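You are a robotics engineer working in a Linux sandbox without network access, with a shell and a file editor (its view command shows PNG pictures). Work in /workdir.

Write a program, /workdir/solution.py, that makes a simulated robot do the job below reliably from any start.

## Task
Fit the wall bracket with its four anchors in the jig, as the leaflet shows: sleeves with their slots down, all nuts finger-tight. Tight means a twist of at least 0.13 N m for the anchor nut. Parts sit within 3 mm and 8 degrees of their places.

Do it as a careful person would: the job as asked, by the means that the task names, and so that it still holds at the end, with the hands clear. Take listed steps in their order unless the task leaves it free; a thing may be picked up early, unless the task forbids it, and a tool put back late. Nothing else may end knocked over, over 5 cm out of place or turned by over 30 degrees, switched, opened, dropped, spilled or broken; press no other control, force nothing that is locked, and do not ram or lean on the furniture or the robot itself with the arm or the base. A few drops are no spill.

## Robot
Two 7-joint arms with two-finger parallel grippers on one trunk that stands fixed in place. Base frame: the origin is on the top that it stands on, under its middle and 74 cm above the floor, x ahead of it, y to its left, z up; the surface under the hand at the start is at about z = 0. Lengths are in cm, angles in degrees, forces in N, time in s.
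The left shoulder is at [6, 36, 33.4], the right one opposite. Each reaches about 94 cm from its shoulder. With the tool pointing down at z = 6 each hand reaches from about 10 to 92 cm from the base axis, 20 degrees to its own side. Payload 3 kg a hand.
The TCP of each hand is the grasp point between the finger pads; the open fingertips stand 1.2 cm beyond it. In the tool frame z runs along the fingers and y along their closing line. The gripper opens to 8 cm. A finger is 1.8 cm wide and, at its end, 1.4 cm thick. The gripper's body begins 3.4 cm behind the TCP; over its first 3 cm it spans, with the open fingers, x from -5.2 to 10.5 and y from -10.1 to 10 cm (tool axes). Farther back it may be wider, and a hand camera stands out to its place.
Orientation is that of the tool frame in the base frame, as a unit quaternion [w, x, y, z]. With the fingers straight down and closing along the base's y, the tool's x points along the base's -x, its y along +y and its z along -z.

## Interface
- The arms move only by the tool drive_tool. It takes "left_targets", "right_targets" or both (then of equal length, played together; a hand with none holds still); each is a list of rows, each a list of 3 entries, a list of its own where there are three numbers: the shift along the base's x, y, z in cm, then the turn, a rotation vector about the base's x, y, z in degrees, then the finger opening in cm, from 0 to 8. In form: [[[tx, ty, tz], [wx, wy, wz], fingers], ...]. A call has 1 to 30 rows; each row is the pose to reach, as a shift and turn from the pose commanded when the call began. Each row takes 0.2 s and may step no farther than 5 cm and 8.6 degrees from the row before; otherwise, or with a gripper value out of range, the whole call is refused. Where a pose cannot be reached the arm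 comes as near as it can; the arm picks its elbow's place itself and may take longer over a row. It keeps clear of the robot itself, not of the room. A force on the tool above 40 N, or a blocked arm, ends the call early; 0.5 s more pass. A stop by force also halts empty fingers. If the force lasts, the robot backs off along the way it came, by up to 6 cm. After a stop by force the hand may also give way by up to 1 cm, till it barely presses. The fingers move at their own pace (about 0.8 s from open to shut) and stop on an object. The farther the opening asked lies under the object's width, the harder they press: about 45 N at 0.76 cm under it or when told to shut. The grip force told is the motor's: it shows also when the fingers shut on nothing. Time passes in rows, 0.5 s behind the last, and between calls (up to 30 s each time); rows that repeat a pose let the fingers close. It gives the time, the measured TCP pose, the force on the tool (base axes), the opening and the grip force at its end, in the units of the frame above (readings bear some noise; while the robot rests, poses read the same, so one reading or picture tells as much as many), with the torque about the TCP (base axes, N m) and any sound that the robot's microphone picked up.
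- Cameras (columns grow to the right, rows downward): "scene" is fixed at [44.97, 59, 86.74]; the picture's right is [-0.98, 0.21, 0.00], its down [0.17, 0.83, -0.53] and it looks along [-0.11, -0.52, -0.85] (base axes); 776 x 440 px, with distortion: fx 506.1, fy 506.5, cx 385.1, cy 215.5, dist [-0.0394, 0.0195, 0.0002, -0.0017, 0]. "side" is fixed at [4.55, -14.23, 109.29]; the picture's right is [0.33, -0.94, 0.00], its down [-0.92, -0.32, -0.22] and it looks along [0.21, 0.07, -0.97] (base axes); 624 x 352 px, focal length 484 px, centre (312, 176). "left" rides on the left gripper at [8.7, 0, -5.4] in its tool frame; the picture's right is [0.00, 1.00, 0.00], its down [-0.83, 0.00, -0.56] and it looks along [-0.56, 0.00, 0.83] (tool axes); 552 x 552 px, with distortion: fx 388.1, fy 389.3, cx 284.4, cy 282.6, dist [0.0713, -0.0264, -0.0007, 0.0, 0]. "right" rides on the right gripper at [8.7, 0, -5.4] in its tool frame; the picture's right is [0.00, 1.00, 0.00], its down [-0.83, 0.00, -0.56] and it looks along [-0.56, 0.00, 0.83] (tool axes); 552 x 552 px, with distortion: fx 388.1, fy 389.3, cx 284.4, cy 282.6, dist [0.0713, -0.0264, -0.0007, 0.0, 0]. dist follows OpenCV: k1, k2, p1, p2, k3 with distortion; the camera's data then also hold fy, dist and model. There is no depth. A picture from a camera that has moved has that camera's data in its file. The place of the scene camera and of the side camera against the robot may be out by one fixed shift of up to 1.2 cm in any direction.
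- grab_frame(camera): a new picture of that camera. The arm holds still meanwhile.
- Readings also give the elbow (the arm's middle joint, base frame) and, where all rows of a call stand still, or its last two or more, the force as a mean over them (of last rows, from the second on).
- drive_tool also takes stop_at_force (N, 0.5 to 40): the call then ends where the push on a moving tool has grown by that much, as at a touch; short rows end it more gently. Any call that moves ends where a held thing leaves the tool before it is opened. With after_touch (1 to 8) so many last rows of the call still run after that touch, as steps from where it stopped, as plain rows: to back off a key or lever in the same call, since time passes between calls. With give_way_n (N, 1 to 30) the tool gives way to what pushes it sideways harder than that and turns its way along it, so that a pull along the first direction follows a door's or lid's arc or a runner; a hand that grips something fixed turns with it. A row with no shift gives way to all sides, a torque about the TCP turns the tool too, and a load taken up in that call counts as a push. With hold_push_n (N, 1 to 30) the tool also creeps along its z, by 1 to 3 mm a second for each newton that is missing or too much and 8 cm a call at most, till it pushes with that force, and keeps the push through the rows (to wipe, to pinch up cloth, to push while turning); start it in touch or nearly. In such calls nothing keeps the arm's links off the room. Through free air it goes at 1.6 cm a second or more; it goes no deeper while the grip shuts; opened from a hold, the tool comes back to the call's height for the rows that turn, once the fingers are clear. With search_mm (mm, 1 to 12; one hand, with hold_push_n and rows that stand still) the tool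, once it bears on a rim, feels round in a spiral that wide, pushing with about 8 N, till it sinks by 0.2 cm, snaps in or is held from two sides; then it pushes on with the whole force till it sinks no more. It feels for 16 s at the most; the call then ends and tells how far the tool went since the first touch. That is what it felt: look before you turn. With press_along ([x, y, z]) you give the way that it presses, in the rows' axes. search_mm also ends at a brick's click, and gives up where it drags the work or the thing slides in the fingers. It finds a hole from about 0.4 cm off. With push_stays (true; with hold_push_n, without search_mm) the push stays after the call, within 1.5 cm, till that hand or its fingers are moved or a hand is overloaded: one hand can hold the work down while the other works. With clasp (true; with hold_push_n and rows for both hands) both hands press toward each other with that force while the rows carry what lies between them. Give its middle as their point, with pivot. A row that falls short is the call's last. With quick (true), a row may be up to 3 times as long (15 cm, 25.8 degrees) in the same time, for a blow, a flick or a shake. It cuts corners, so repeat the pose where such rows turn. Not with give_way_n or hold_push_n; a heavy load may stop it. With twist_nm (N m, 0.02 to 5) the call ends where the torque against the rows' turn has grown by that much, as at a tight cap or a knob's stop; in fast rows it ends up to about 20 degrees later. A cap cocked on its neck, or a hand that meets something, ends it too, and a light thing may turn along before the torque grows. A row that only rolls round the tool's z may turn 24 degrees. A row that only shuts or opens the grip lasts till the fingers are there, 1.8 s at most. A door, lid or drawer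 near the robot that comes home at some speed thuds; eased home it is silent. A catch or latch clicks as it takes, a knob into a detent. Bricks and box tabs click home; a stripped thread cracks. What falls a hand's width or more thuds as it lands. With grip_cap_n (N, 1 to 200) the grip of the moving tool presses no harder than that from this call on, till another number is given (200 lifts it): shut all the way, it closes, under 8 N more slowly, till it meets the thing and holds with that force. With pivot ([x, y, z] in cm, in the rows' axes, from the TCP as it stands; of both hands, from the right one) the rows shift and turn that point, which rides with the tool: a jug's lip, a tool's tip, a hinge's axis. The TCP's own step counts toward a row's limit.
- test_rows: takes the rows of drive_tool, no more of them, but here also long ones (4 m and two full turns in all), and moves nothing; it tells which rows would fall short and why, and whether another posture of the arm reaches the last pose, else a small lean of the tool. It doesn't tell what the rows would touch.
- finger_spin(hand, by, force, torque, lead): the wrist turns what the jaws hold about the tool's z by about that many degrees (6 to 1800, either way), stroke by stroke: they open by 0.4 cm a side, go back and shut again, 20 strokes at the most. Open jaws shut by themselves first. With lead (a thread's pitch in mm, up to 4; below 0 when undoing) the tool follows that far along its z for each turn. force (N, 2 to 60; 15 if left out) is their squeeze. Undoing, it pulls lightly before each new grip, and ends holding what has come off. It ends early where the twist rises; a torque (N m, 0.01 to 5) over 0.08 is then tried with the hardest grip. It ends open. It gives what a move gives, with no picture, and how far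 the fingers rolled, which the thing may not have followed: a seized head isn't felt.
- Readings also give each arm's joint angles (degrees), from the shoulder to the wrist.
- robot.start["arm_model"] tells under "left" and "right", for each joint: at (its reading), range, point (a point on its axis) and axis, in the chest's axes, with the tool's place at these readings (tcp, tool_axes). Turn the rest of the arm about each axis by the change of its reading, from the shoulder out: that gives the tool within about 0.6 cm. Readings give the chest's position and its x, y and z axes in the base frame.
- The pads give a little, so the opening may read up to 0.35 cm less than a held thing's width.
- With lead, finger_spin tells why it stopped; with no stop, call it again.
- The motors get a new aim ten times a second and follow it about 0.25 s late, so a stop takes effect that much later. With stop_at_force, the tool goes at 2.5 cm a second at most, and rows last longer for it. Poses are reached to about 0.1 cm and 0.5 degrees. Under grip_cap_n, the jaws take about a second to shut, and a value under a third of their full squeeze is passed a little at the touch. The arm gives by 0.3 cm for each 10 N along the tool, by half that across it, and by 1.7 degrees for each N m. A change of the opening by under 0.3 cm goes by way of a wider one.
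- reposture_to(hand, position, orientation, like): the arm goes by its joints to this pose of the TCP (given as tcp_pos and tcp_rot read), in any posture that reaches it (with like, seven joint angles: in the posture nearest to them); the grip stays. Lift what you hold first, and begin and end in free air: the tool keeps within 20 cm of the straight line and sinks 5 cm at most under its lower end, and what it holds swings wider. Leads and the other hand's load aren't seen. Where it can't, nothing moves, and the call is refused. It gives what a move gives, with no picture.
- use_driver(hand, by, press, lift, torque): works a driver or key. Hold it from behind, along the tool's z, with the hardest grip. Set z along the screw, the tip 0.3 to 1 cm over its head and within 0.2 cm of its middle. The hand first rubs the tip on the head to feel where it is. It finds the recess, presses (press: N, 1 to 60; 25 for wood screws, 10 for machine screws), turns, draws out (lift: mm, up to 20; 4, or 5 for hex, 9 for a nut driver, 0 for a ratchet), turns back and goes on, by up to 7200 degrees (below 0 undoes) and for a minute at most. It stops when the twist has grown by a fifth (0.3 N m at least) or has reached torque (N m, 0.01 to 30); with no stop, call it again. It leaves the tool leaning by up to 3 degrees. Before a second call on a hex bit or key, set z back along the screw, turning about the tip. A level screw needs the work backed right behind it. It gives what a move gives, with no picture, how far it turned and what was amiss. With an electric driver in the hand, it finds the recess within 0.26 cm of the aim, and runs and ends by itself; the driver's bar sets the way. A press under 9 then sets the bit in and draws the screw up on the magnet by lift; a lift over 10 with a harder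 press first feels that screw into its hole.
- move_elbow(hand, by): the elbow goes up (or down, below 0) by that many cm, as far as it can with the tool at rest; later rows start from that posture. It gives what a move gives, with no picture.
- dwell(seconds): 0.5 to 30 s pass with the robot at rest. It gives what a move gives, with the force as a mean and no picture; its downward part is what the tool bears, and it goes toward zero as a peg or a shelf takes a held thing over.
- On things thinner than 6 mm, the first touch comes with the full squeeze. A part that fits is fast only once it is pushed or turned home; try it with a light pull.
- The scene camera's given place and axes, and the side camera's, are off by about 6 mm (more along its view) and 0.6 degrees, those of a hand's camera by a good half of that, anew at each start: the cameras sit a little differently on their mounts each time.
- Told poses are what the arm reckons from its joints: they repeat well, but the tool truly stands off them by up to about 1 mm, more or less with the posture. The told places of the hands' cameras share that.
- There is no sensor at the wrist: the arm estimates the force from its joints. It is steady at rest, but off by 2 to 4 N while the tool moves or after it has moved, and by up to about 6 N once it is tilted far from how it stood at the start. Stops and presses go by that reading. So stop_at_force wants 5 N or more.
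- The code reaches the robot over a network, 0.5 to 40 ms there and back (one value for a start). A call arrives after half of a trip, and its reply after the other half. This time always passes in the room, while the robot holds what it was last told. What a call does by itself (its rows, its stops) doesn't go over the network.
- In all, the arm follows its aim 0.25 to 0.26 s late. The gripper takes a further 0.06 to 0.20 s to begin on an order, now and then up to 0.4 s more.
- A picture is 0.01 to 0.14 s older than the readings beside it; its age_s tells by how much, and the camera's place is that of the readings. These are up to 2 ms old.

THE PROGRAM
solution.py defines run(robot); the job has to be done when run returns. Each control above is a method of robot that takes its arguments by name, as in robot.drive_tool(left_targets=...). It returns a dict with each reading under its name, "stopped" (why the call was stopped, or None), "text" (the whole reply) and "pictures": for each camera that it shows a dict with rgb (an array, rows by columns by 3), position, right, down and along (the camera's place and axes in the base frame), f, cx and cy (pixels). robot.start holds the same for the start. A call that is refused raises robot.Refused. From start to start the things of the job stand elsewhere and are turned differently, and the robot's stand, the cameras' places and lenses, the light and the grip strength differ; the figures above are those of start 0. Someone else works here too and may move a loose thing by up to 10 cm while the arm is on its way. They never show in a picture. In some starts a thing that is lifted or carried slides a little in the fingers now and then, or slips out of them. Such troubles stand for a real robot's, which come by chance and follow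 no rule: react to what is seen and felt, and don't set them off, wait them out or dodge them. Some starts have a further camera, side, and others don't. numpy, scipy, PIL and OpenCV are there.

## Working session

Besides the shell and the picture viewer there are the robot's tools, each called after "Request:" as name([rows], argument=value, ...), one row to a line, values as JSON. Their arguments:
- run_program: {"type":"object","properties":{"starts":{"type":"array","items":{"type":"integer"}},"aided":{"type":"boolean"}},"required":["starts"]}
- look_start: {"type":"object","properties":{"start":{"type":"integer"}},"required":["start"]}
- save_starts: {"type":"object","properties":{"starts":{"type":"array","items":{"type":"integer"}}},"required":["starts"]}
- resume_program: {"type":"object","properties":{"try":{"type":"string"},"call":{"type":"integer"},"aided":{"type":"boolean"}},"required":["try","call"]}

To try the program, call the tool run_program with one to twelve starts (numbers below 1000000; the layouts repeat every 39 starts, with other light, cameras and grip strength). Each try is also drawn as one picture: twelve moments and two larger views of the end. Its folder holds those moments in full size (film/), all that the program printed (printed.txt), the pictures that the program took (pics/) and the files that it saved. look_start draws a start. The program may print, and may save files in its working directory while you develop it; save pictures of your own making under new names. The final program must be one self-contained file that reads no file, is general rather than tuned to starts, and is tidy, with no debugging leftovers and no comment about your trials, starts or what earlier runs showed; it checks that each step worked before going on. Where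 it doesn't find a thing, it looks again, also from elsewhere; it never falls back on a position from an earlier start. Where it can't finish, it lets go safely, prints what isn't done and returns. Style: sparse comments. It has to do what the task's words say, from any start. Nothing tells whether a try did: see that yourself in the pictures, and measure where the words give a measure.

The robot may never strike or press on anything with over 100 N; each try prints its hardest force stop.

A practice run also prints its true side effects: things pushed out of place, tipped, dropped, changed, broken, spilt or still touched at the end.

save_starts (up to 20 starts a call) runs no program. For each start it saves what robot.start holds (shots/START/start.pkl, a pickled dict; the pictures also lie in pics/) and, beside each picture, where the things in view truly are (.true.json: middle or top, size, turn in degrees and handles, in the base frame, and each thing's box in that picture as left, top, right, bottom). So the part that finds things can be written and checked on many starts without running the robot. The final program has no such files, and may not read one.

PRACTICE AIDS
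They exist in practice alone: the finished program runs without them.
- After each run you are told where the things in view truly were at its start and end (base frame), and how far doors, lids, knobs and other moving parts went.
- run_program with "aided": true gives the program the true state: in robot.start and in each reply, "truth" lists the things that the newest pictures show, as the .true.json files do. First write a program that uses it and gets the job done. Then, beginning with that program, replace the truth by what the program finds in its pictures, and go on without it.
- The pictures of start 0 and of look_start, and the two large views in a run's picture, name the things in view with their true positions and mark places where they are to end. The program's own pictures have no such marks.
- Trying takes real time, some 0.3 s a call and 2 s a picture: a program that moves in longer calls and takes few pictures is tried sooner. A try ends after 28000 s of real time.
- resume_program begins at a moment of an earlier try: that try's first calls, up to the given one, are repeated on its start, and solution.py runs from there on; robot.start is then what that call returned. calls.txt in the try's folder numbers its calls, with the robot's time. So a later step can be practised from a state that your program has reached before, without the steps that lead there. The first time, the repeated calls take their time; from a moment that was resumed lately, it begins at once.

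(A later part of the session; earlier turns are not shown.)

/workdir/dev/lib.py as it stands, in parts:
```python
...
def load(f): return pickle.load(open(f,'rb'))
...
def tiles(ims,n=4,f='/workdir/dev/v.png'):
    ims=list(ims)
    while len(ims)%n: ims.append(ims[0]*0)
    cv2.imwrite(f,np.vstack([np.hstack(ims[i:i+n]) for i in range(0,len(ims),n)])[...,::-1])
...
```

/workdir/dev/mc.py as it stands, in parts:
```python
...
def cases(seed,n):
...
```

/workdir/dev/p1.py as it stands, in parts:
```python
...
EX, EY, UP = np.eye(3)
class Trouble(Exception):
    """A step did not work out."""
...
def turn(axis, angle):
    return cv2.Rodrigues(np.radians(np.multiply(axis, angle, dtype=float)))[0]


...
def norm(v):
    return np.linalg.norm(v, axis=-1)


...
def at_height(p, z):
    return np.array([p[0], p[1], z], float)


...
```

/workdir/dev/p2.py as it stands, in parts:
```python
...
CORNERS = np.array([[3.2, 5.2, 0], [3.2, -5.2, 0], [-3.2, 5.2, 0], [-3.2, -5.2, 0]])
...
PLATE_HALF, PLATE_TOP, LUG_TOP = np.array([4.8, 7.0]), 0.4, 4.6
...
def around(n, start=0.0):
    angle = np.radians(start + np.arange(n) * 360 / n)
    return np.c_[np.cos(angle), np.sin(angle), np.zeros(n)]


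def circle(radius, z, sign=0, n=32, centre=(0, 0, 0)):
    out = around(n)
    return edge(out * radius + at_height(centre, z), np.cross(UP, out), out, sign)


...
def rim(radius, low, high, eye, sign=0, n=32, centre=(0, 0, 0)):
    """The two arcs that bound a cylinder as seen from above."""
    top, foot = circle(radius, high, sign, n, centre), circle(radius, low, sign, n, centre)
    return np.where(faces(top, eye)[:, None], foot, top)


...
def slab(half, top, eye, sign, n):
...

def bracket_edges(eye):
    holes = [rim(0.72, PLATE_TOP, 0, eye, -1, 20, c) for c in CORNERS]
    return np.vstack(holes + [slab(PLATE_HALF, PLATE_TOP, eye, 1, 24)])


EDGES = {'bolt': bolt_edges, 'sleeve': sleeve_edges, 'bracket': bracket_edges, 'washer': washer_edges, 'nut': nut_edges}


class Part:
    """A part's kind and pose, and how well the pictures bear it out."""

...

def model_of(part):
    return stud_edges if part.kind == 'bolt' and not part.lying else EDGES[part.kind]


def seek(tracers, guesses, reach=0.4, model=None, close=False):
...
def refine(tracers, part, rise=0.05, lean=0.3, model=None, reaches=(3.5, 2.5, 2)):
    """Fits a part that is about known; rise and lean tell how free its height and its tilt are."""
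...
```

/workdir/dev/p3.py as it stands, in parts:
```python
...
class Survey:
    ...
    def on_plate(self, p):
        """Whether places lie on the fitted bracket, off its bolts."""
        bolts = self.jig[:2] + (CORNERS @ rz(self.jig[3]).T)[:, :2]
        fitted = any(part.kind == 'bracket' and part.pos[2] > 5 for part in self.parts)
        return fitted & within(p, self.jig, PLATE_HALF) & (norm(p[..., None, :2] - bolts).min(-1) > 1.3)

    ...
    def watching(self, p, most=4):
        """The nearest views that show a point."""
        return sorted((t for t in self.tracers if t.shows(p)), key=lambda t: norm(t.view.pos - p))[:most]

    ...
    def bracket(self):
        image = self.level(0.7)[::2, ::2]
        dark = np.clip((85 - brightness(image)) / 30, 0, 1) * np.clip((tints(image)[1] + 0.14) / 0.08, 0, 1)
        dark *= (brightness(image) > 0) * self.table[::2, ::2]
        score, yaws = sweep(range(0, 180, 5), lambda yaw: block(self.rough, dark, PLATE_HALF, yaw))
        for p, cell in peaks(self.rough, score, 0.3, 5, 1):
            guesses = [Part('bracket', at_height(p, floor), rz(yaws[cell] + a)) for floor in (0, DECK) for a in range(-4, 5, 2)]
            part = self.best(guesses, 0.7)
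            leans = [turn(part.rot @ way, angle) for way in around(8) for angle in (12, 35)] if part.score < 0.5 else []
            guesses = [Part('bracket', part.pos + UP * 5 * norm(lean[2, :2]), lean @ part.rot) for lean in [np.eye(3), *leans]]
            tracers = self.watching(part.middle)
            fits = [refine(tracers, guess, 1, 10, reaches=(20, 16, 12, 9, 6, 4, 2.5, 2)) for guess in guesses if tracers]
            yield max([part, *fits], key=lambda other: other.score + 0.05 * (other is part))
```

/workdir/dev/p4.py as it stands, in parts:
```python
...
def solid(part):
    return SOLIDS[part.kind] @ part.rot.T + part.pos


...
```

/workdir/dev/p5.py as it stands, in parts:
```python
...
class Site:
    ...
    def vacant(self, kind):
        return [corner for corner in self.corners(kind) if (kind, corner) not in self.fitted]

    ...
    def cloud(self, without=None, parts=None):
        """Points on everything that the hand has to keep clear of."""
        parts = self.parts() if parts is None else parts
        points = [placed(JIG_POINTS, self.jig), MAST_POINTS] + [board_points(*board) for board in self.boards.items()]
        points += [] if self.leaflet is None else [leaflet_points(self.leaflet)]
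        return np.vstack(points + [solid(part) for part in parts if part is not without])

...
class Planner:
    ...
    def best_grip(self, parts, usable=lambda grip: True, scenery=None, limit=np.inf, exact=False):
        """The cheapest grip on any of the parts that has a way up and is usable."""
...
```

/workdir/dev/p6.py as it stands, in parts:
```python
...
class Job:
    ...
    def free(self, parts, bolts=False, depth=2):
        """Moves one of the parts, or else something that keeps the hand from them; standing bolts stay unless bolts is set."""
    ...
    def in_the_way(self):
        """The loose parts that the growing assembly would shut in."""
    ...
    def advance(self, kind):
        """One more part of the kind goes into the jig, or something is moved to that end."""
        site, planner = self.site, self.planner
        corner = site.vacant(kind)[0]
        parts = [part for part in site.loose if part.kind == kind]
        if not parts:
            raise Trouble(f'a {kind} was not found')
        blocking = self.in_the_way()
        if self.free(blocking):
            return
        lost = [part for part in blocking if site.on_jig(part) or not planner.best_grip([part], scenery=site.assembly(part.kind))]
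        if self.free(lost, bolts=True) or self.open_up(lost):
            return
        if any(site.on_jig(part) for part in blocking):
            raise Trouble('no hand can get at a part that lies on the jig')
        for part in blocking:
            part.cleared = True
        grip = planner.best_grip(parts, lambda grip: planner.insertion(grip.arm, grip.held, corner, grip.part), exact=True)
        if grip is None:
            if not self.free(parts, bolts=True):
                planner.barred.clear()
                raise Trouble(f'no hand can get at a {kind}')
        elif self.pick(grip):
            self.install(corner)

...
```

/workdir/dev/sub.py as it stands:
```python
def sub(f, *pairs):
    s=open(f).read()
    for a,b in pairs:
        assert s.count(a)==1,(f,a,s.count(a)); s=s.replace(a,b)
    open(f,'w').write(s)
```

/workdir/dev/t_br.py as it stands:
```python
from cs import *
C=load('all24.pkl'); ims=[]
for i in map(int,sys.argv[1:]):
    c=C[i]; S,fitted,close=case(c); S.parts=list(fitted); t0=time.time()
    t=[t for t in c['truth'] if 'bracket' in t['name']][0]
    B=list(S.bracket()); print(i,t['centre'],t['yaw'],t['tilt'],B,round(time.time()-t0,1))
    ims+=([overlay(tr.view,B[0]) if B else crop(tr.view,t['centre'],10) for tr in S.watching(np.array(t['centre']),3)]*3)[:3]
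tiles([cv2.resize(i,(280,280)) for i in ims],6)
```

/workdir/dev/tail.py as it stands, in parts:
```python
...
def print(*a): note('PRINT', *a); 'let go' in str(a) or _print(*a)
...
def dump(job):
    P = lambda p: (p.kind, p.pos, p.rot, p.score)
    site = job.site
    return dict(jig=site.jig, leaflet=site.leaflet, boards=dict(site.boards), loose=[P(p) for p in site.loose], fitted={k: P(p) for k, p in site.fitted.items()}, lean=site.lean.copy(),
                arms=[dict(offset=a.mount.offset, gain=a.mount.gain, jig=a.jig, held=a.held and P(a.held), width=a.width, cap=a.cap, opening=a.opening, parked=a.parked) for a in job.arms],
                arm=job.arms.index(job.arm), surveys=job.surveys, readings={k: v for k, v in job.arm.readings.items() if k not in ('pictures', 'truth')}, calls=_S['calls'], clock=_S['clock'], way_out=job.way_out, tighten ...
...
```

View /workdir/dev/v.png

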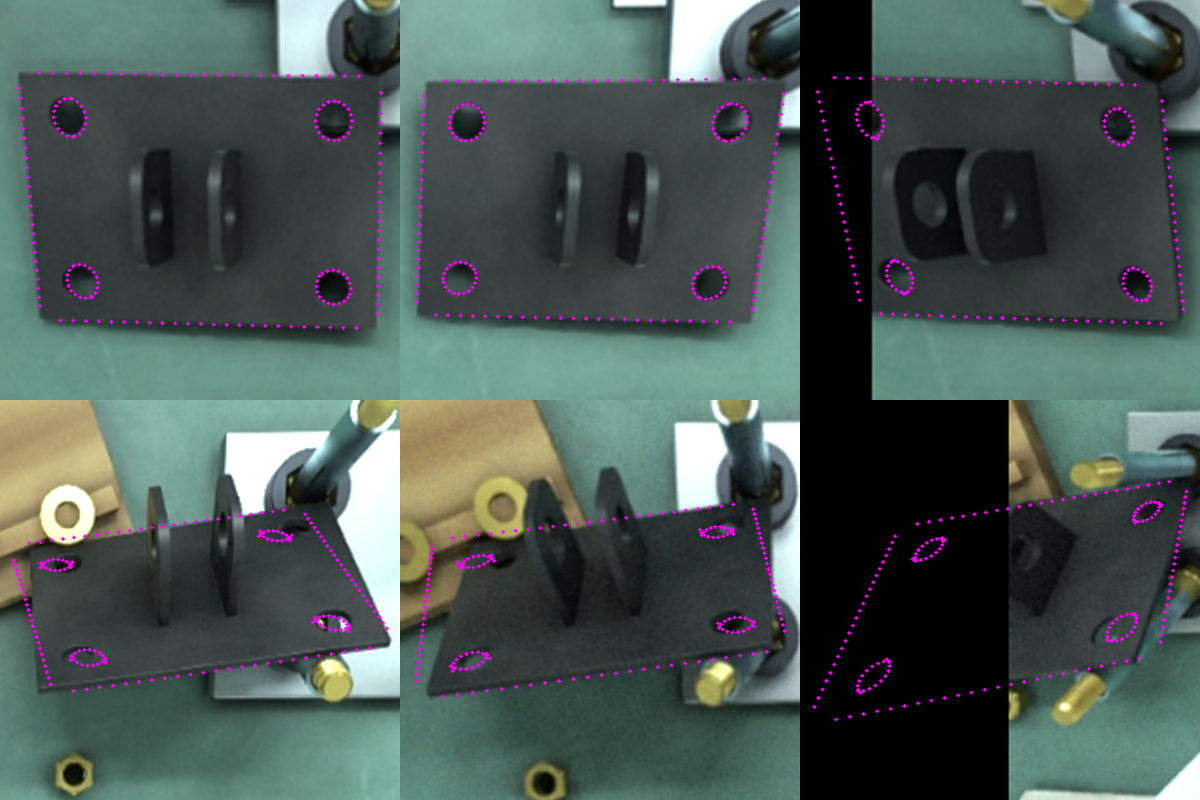

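```bash
cd /workdir/dev; python3 - <<'E'
from sub import sub
sub('p2.py',('''def bracket_edges(eye):
    holes = [rim(0.72, PLATE_TOP, 0, eye, -1, 20, c) for c in CORNERS]
    return np.vstack(holes + [slab(PLATE_HALF, PLATE_TOP, eye, 1, 24)])
''','''def bracket_edges(eye):
    holes = [rim(0.72, PLATE_TOP, 0, eye, -1, 20, c) for c in CORNERS]
    return np.vstack(holes + [slab(PLATE_HALF, PLATE_TOP, eye, 1, 24)])


def propped_edges(eye):
    """A bracket with its own shadow behind its holes."""
    holes = [circle(0.72, PLATE_TOP, 0, 8, c) for c in CORNERS]
    return np.vstack(holes + [slab(PLATE_HALF, PLATE_TOP, eye, 1, 24)])
'''),('''def model_of(part):
''','''def model_of(part):
    if part.kind == 'bracket' and part.tilt > 3:
        return propped_edges
'''))
sub('p3.py',('''            leans = [turn(part.rot @ way, angle) for way in around(8) for angle in (12, 35)] if part.score < 0.5 else []
            guesses = [Part('bracket', part.pos + UP * 5 * norm(lean[2, :2]), lean @ part.rot) for lean in [np.eye(3), *leans]]
            tracers = self.watching(part.middle)
            fits = [refine(tracers, guess, 1, 10, reaches=(20, 16, 12, 9, 6, 4, 2.5, 2)) for guess in guesses if tracers]
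            yield max([part, *fits], key=lambda other: other.score + 0.05 * (other is part))
''','''            tracers, fits = self.watching(part.middle), [part]
            for way, angle in itertools.product(around(8), (8, 22, 38)) if tracers and part.score < 0.52 else ():
                guess = Part('bracket', at_height(part.pos, angle / 9), part.rot @ turn(way, angle))
                fits.append(refine(tracers, refine(tracers, guess, 1, 10, reaches=(24, 20, 16, 12, 9, 6)), 0.5, 5))
            yield max(fits, key=lambda other: other.score + 0.08 * (other is part))
'''))
E
python3 t_br.py 83 84 85 86 26 27 28 29 0 11 24 30
```

```text
83 [41.4, -24.2, 3.5] 89.0 9 [<bracket [ 41.42 -24.16   3.39] y179 t10 s0.46>] 2.6
84 [41.4, -24.2, 3.5] 89.0 9 [<bracket [ 41.41 -24.27   3.42] y-1 t9 s0.52>] 1.9
85 [41.4, -24.2, 3.5] 89.0 9 [<bracket [ 41.48 -24.2    3.47] y-1 t9 s0.49>] 2.7
86 [41.4, -24.2, 3.5] 89.0 9 [<bracket [ 41.48 -24.16   3.35] y-1 t9 s0.49>] 1.9
26 [27.6, -8.6, 6.8] -83.0 42 [<bracket [27.62 -8.57  6.67] y2 t43 s0.50>] 2.5
27 [27.6, -8.6, 6.8] -83.0 42 [<bracket [27.59 -8.56  6.57] y2 t43 s0.46>] 1.9
28 [27.6, -8.6, 6.8] -83.0 42 [<bracket [27.6  -8.56  6.6 ] y2 t43 s0.49>] 2.4
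29 [27.6, -8.6, 6.8] -83.0 42 [<bracket [27.63 -8.56  6.7 ] y2 t43 s0.49>] 2.5
0 [39.9, -21.5, 2.3] -94.0 0 [<bracket [ 40.   -21.47   2.24] y177 t0 s0.59>] 0.4
11 [42.6, -8.4, 2.3] -77.0 0 [<bracket [42.69 -8.26  2.27] y13 t0 s0.57>] 0.6
24 [43.2, -28.9, 2.3] -177.0 0 [<bracket [ 43.3 -28.8   2.2] y93 t0 s0.60>] 0.6
30 [41.9, -7.4, 2.3] -167.0 0 [<bracket [42.01 -7.31  2.19] y103 t0 s0.59>] 0.6
```

```bash
cd /workdir/dev; python3 - <<'E'
from sub import sub
sub('p3.py',("part.kind == 'bracket' and part.pos[2] > 5 for","part.kind == 'bracket' and part.pos[2] > 8 for"))
sub('p6.py',('''        corner = site.vacant(kind)[0]
        parts = [part for part in site.loose if part.kind == kind]
        if not parts:
            raise Trouble(f'a {kind} was not found')
        blocking = self.in_the_way()
        if self.free(blocking):
            return
''','''        corner, blocking = site.vacant(kind)[0], self.in_the_way()
        if self.free(blocking):
            return
        parts = [part for part in site.loose if part.kind == kind]
        if not parts:
            raise Trouble(f'a {kind} was not found')
'''))
E
cat > mc2.py <<'E'
from mc import *
ims=[]; F=[]
for i,(k,job,part) in enumerate(cases(int(sys.argv[1]),int(sys.argv[2]))):
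    g=job.planner.best_grip([part])
    if g is None:
        F.append((k,dict(job.site.fitted),part)); s=12; im=np.full((300,300,3),255,np.uint8); c=part.middle[:2]
        P=lambda p:(int(150-(p[1]-c[1])*s*.6),int(150-(p[0]-c[0])*s*.6))
        for p in job.site.cloud(part): cv2.circle(im,P(p),1,(int(max(0,200-p[2]*30)),)*3,-1)
        for a in job.arms: cv2.circle(im,P(a.base),int(8*s*.6),(0,0,255),1); cv2.circle(im,P(a.base),int(11*s*.6),(150,150,255),1)
        for p in solid(part): cv2.circle(im,P(p),1,(255,0,0),-1)
        cv2.putText(im,f'{i} {part.kind} {k}',(5,18),0,.5,(0,120,0),1); cv2.rectangle(im,(0,0),(299,299),(0,0,0)); ims.append(im)
pickle.dump((F,ims),open(f'mcf{sys.argv[1]}.pkl','wb')); print(len(F))
E
(time python3 mc2.py 1 100) 2>&1 | grep -v "^$\|user\|sys" & python3 mc2.py 2 100; wait; python3 - <<'E'
import sys; sys.path.insert(0,'/workdir/dev')
from lib import *
tiles((load('/workdir/dev/mcf1.pkl')[1]+load('/workdir/dev/mcf2.pkl')[1])[:30],6)
E
```

```text
10
12
real	0m29.293s
```

View /workdir/dev/v.png

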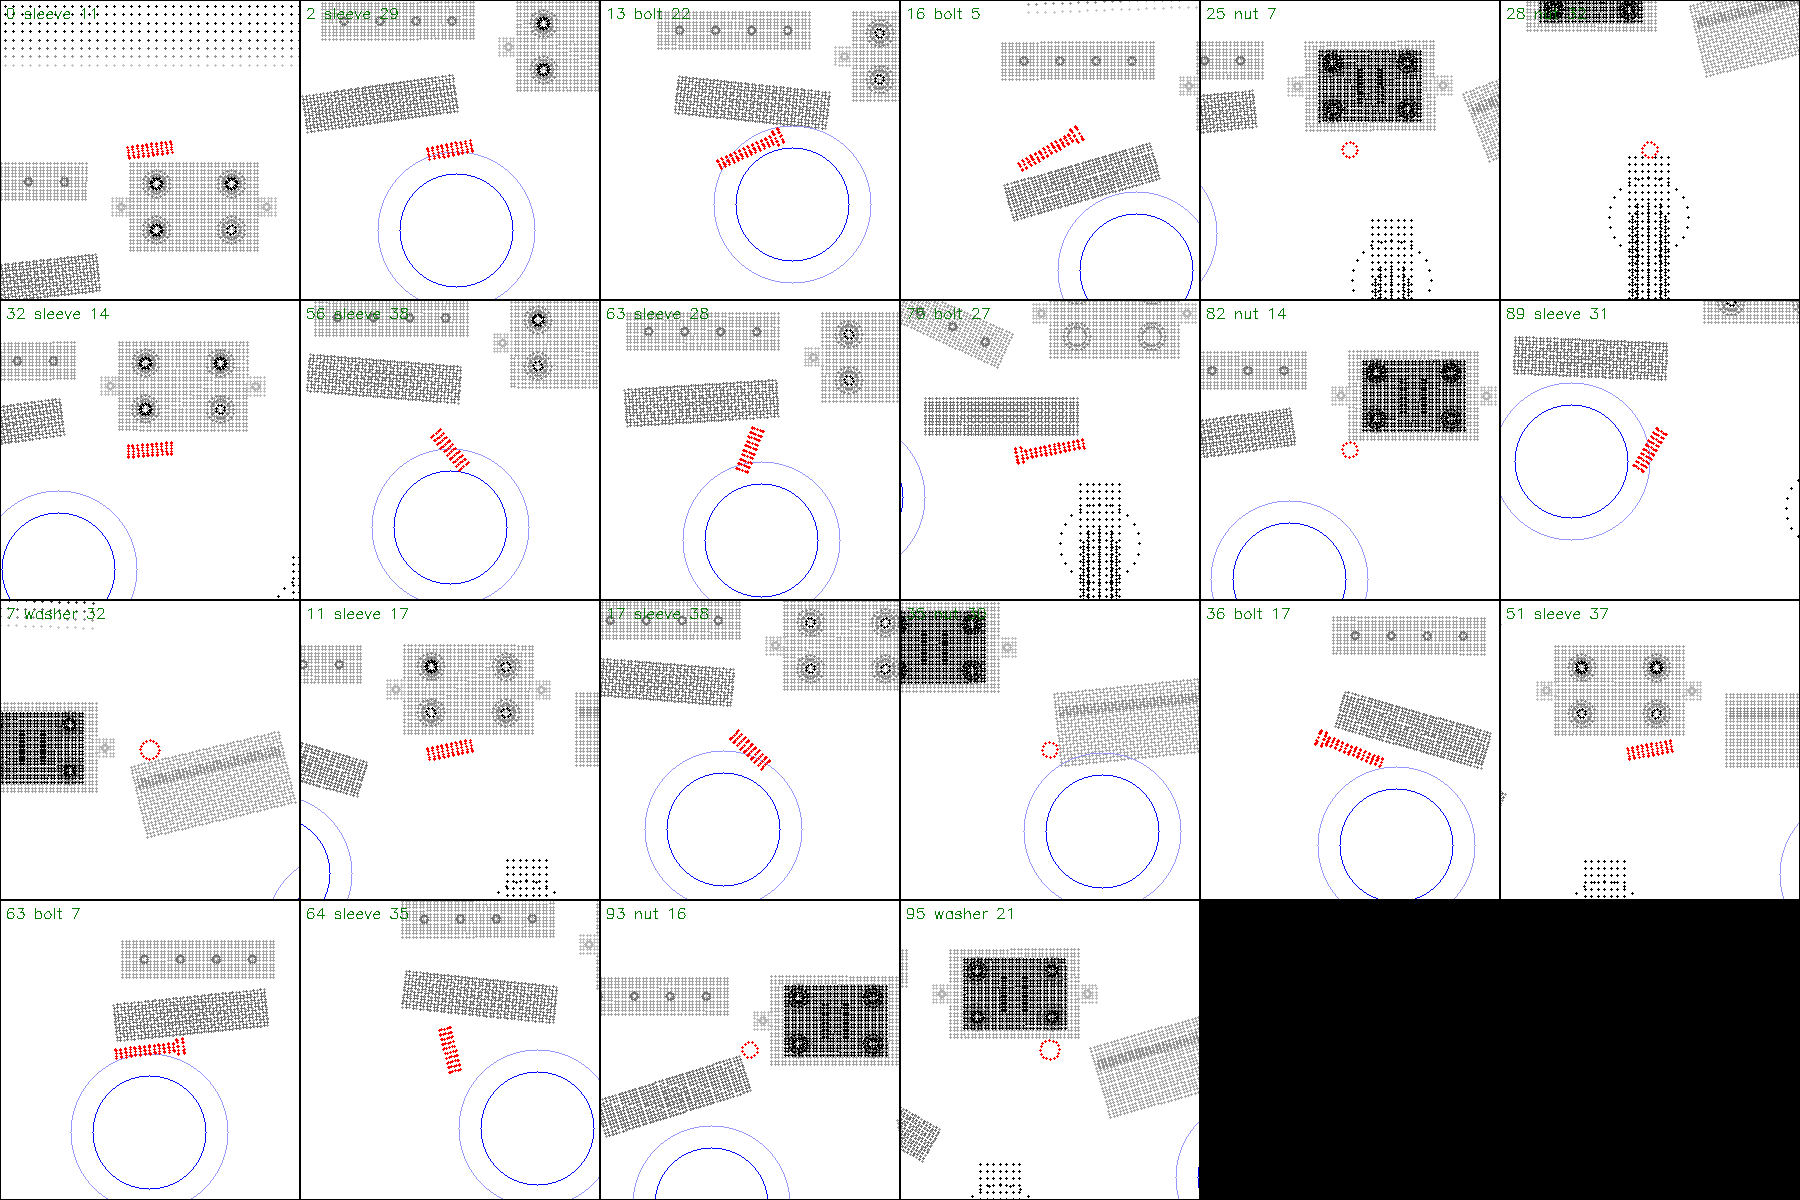

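```bash
cd /workdir/dev; ls; cat mk.sh final.sh mm.sh; wc -l p?.py; ls ../runs | tail -30
```

```text
a.txt
addsites.py
all24.pkl
b.txt
bak
bak23
base0.py
cal009.pkl
cases.pkl
cs.py
e1.py
e2.py
e3.py
e4.py
e5.py
e6.py
e7.py
e8.py
final.sh
g.pkl
g1.py
g2.pkl
g2.py
g3.py
k1.py
ko.pkl
ko.py
ko2.py
lay.py
lb.sh
lg.sh
lib.py
m1.py
m1.txt
m1_old.txt
m2.txt
mc.py
mc2.py
mcf1.pkl
mcf2.pkl
mk.sh
mkcases.py
mkr.sh
mksites.py
mm.sh
mock.py
mont.py
p1.py
p2.py
p3.py
p4.py
p5.py
p6.py
p7.py
rf.py
run_a.py
run_d.py
run_p.py
run_r.py
run_x.py
sheet.py
sites.pkl
slips.py
sub.py
sum.sh
t.py
t2.py
t_all.py
t_br.py
t_br2.py
t_c.py
t_col.py
t_false.py
t_gold.py
t_hb.py
t_if.py
t_if2.py
t_inf.py
t_one.py
t_roll.py
t_sb.py
t_sl.py
t_slot.py
t_stray.py
t_sv.py
t_undo.py
t_x.py
tail.py
tips.pkl
truth.py
ts.py
v.png
v0.py
v4.py
w4.py
why.py
#!/bin/sh
cd /workdir/dev; cat p1.py p2.py p3.py p4.py p5.py p6.py tail.py ${1:-run_a.py} > ../solution.py; python3 -c "import ast;ast.parse(open('/workdir/solution.py').read())"; python3 -m pyflakes ../solution.py 2>/dev/null | head
#!/bin/sh
cd /workdir/dev
cat p1.py p2.py p3.py p4.py p5.py p6.py p7.py | grep -v '^ *note(\|^ *checkpoint(' | sed 's/for k in range(8):$/for _ in range(8):/' > ../solution.py
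python3 -c "import ast;ast.parse(open('/workdir/solution.py').read())"; python3 -m pyflakes ../solution.py 2>/dev/null | head
grep -n "note\|checkpoint\|remarks" ../solution.py; wc ../solution.py
#!/bin/bash
L=("$@"); n=${#L[@]}; h=$(( (n+1)/2 ))
(timeout 280 python3 -u mock.py ${L[@]:0:$h} > m1.txt 2>&1 &  timeout 280 python3 -u mock.py ${L[@]:$h} > m2.txt 2>&1; wait); cat m1.txt m2.txt | sed 's/cost \([0-9.]*\).*/c\1/; s/ s0\...>/>/' | grep -v "pitch 0 c[01]\|pitch -\?[12]0 c[01]" | cut -c1-150 | awk '/=====/{n=0} !/MOCK/ || n++<2' | grep "${G:-.}"
   100 p1.py
   459 p2.py
   370 p3.py
   306 p4.py
   392 p5.py
   669 p6.py
    11 p7.py
  2307 total
020_start346
020_start347
020_start348
020_start350
021_start314
022_start314
023_start390
023_start391
023_start393
023_start394
023_start395
023_start396
023_start397
023_start399
023_start400
023_start401
023_start402
023_start403
024_start431
024_start432
024_start436
024_start444
024_start445
024_start448
024_start449
024_start458
024_start459
024_start461
024_start462
024_start466
```

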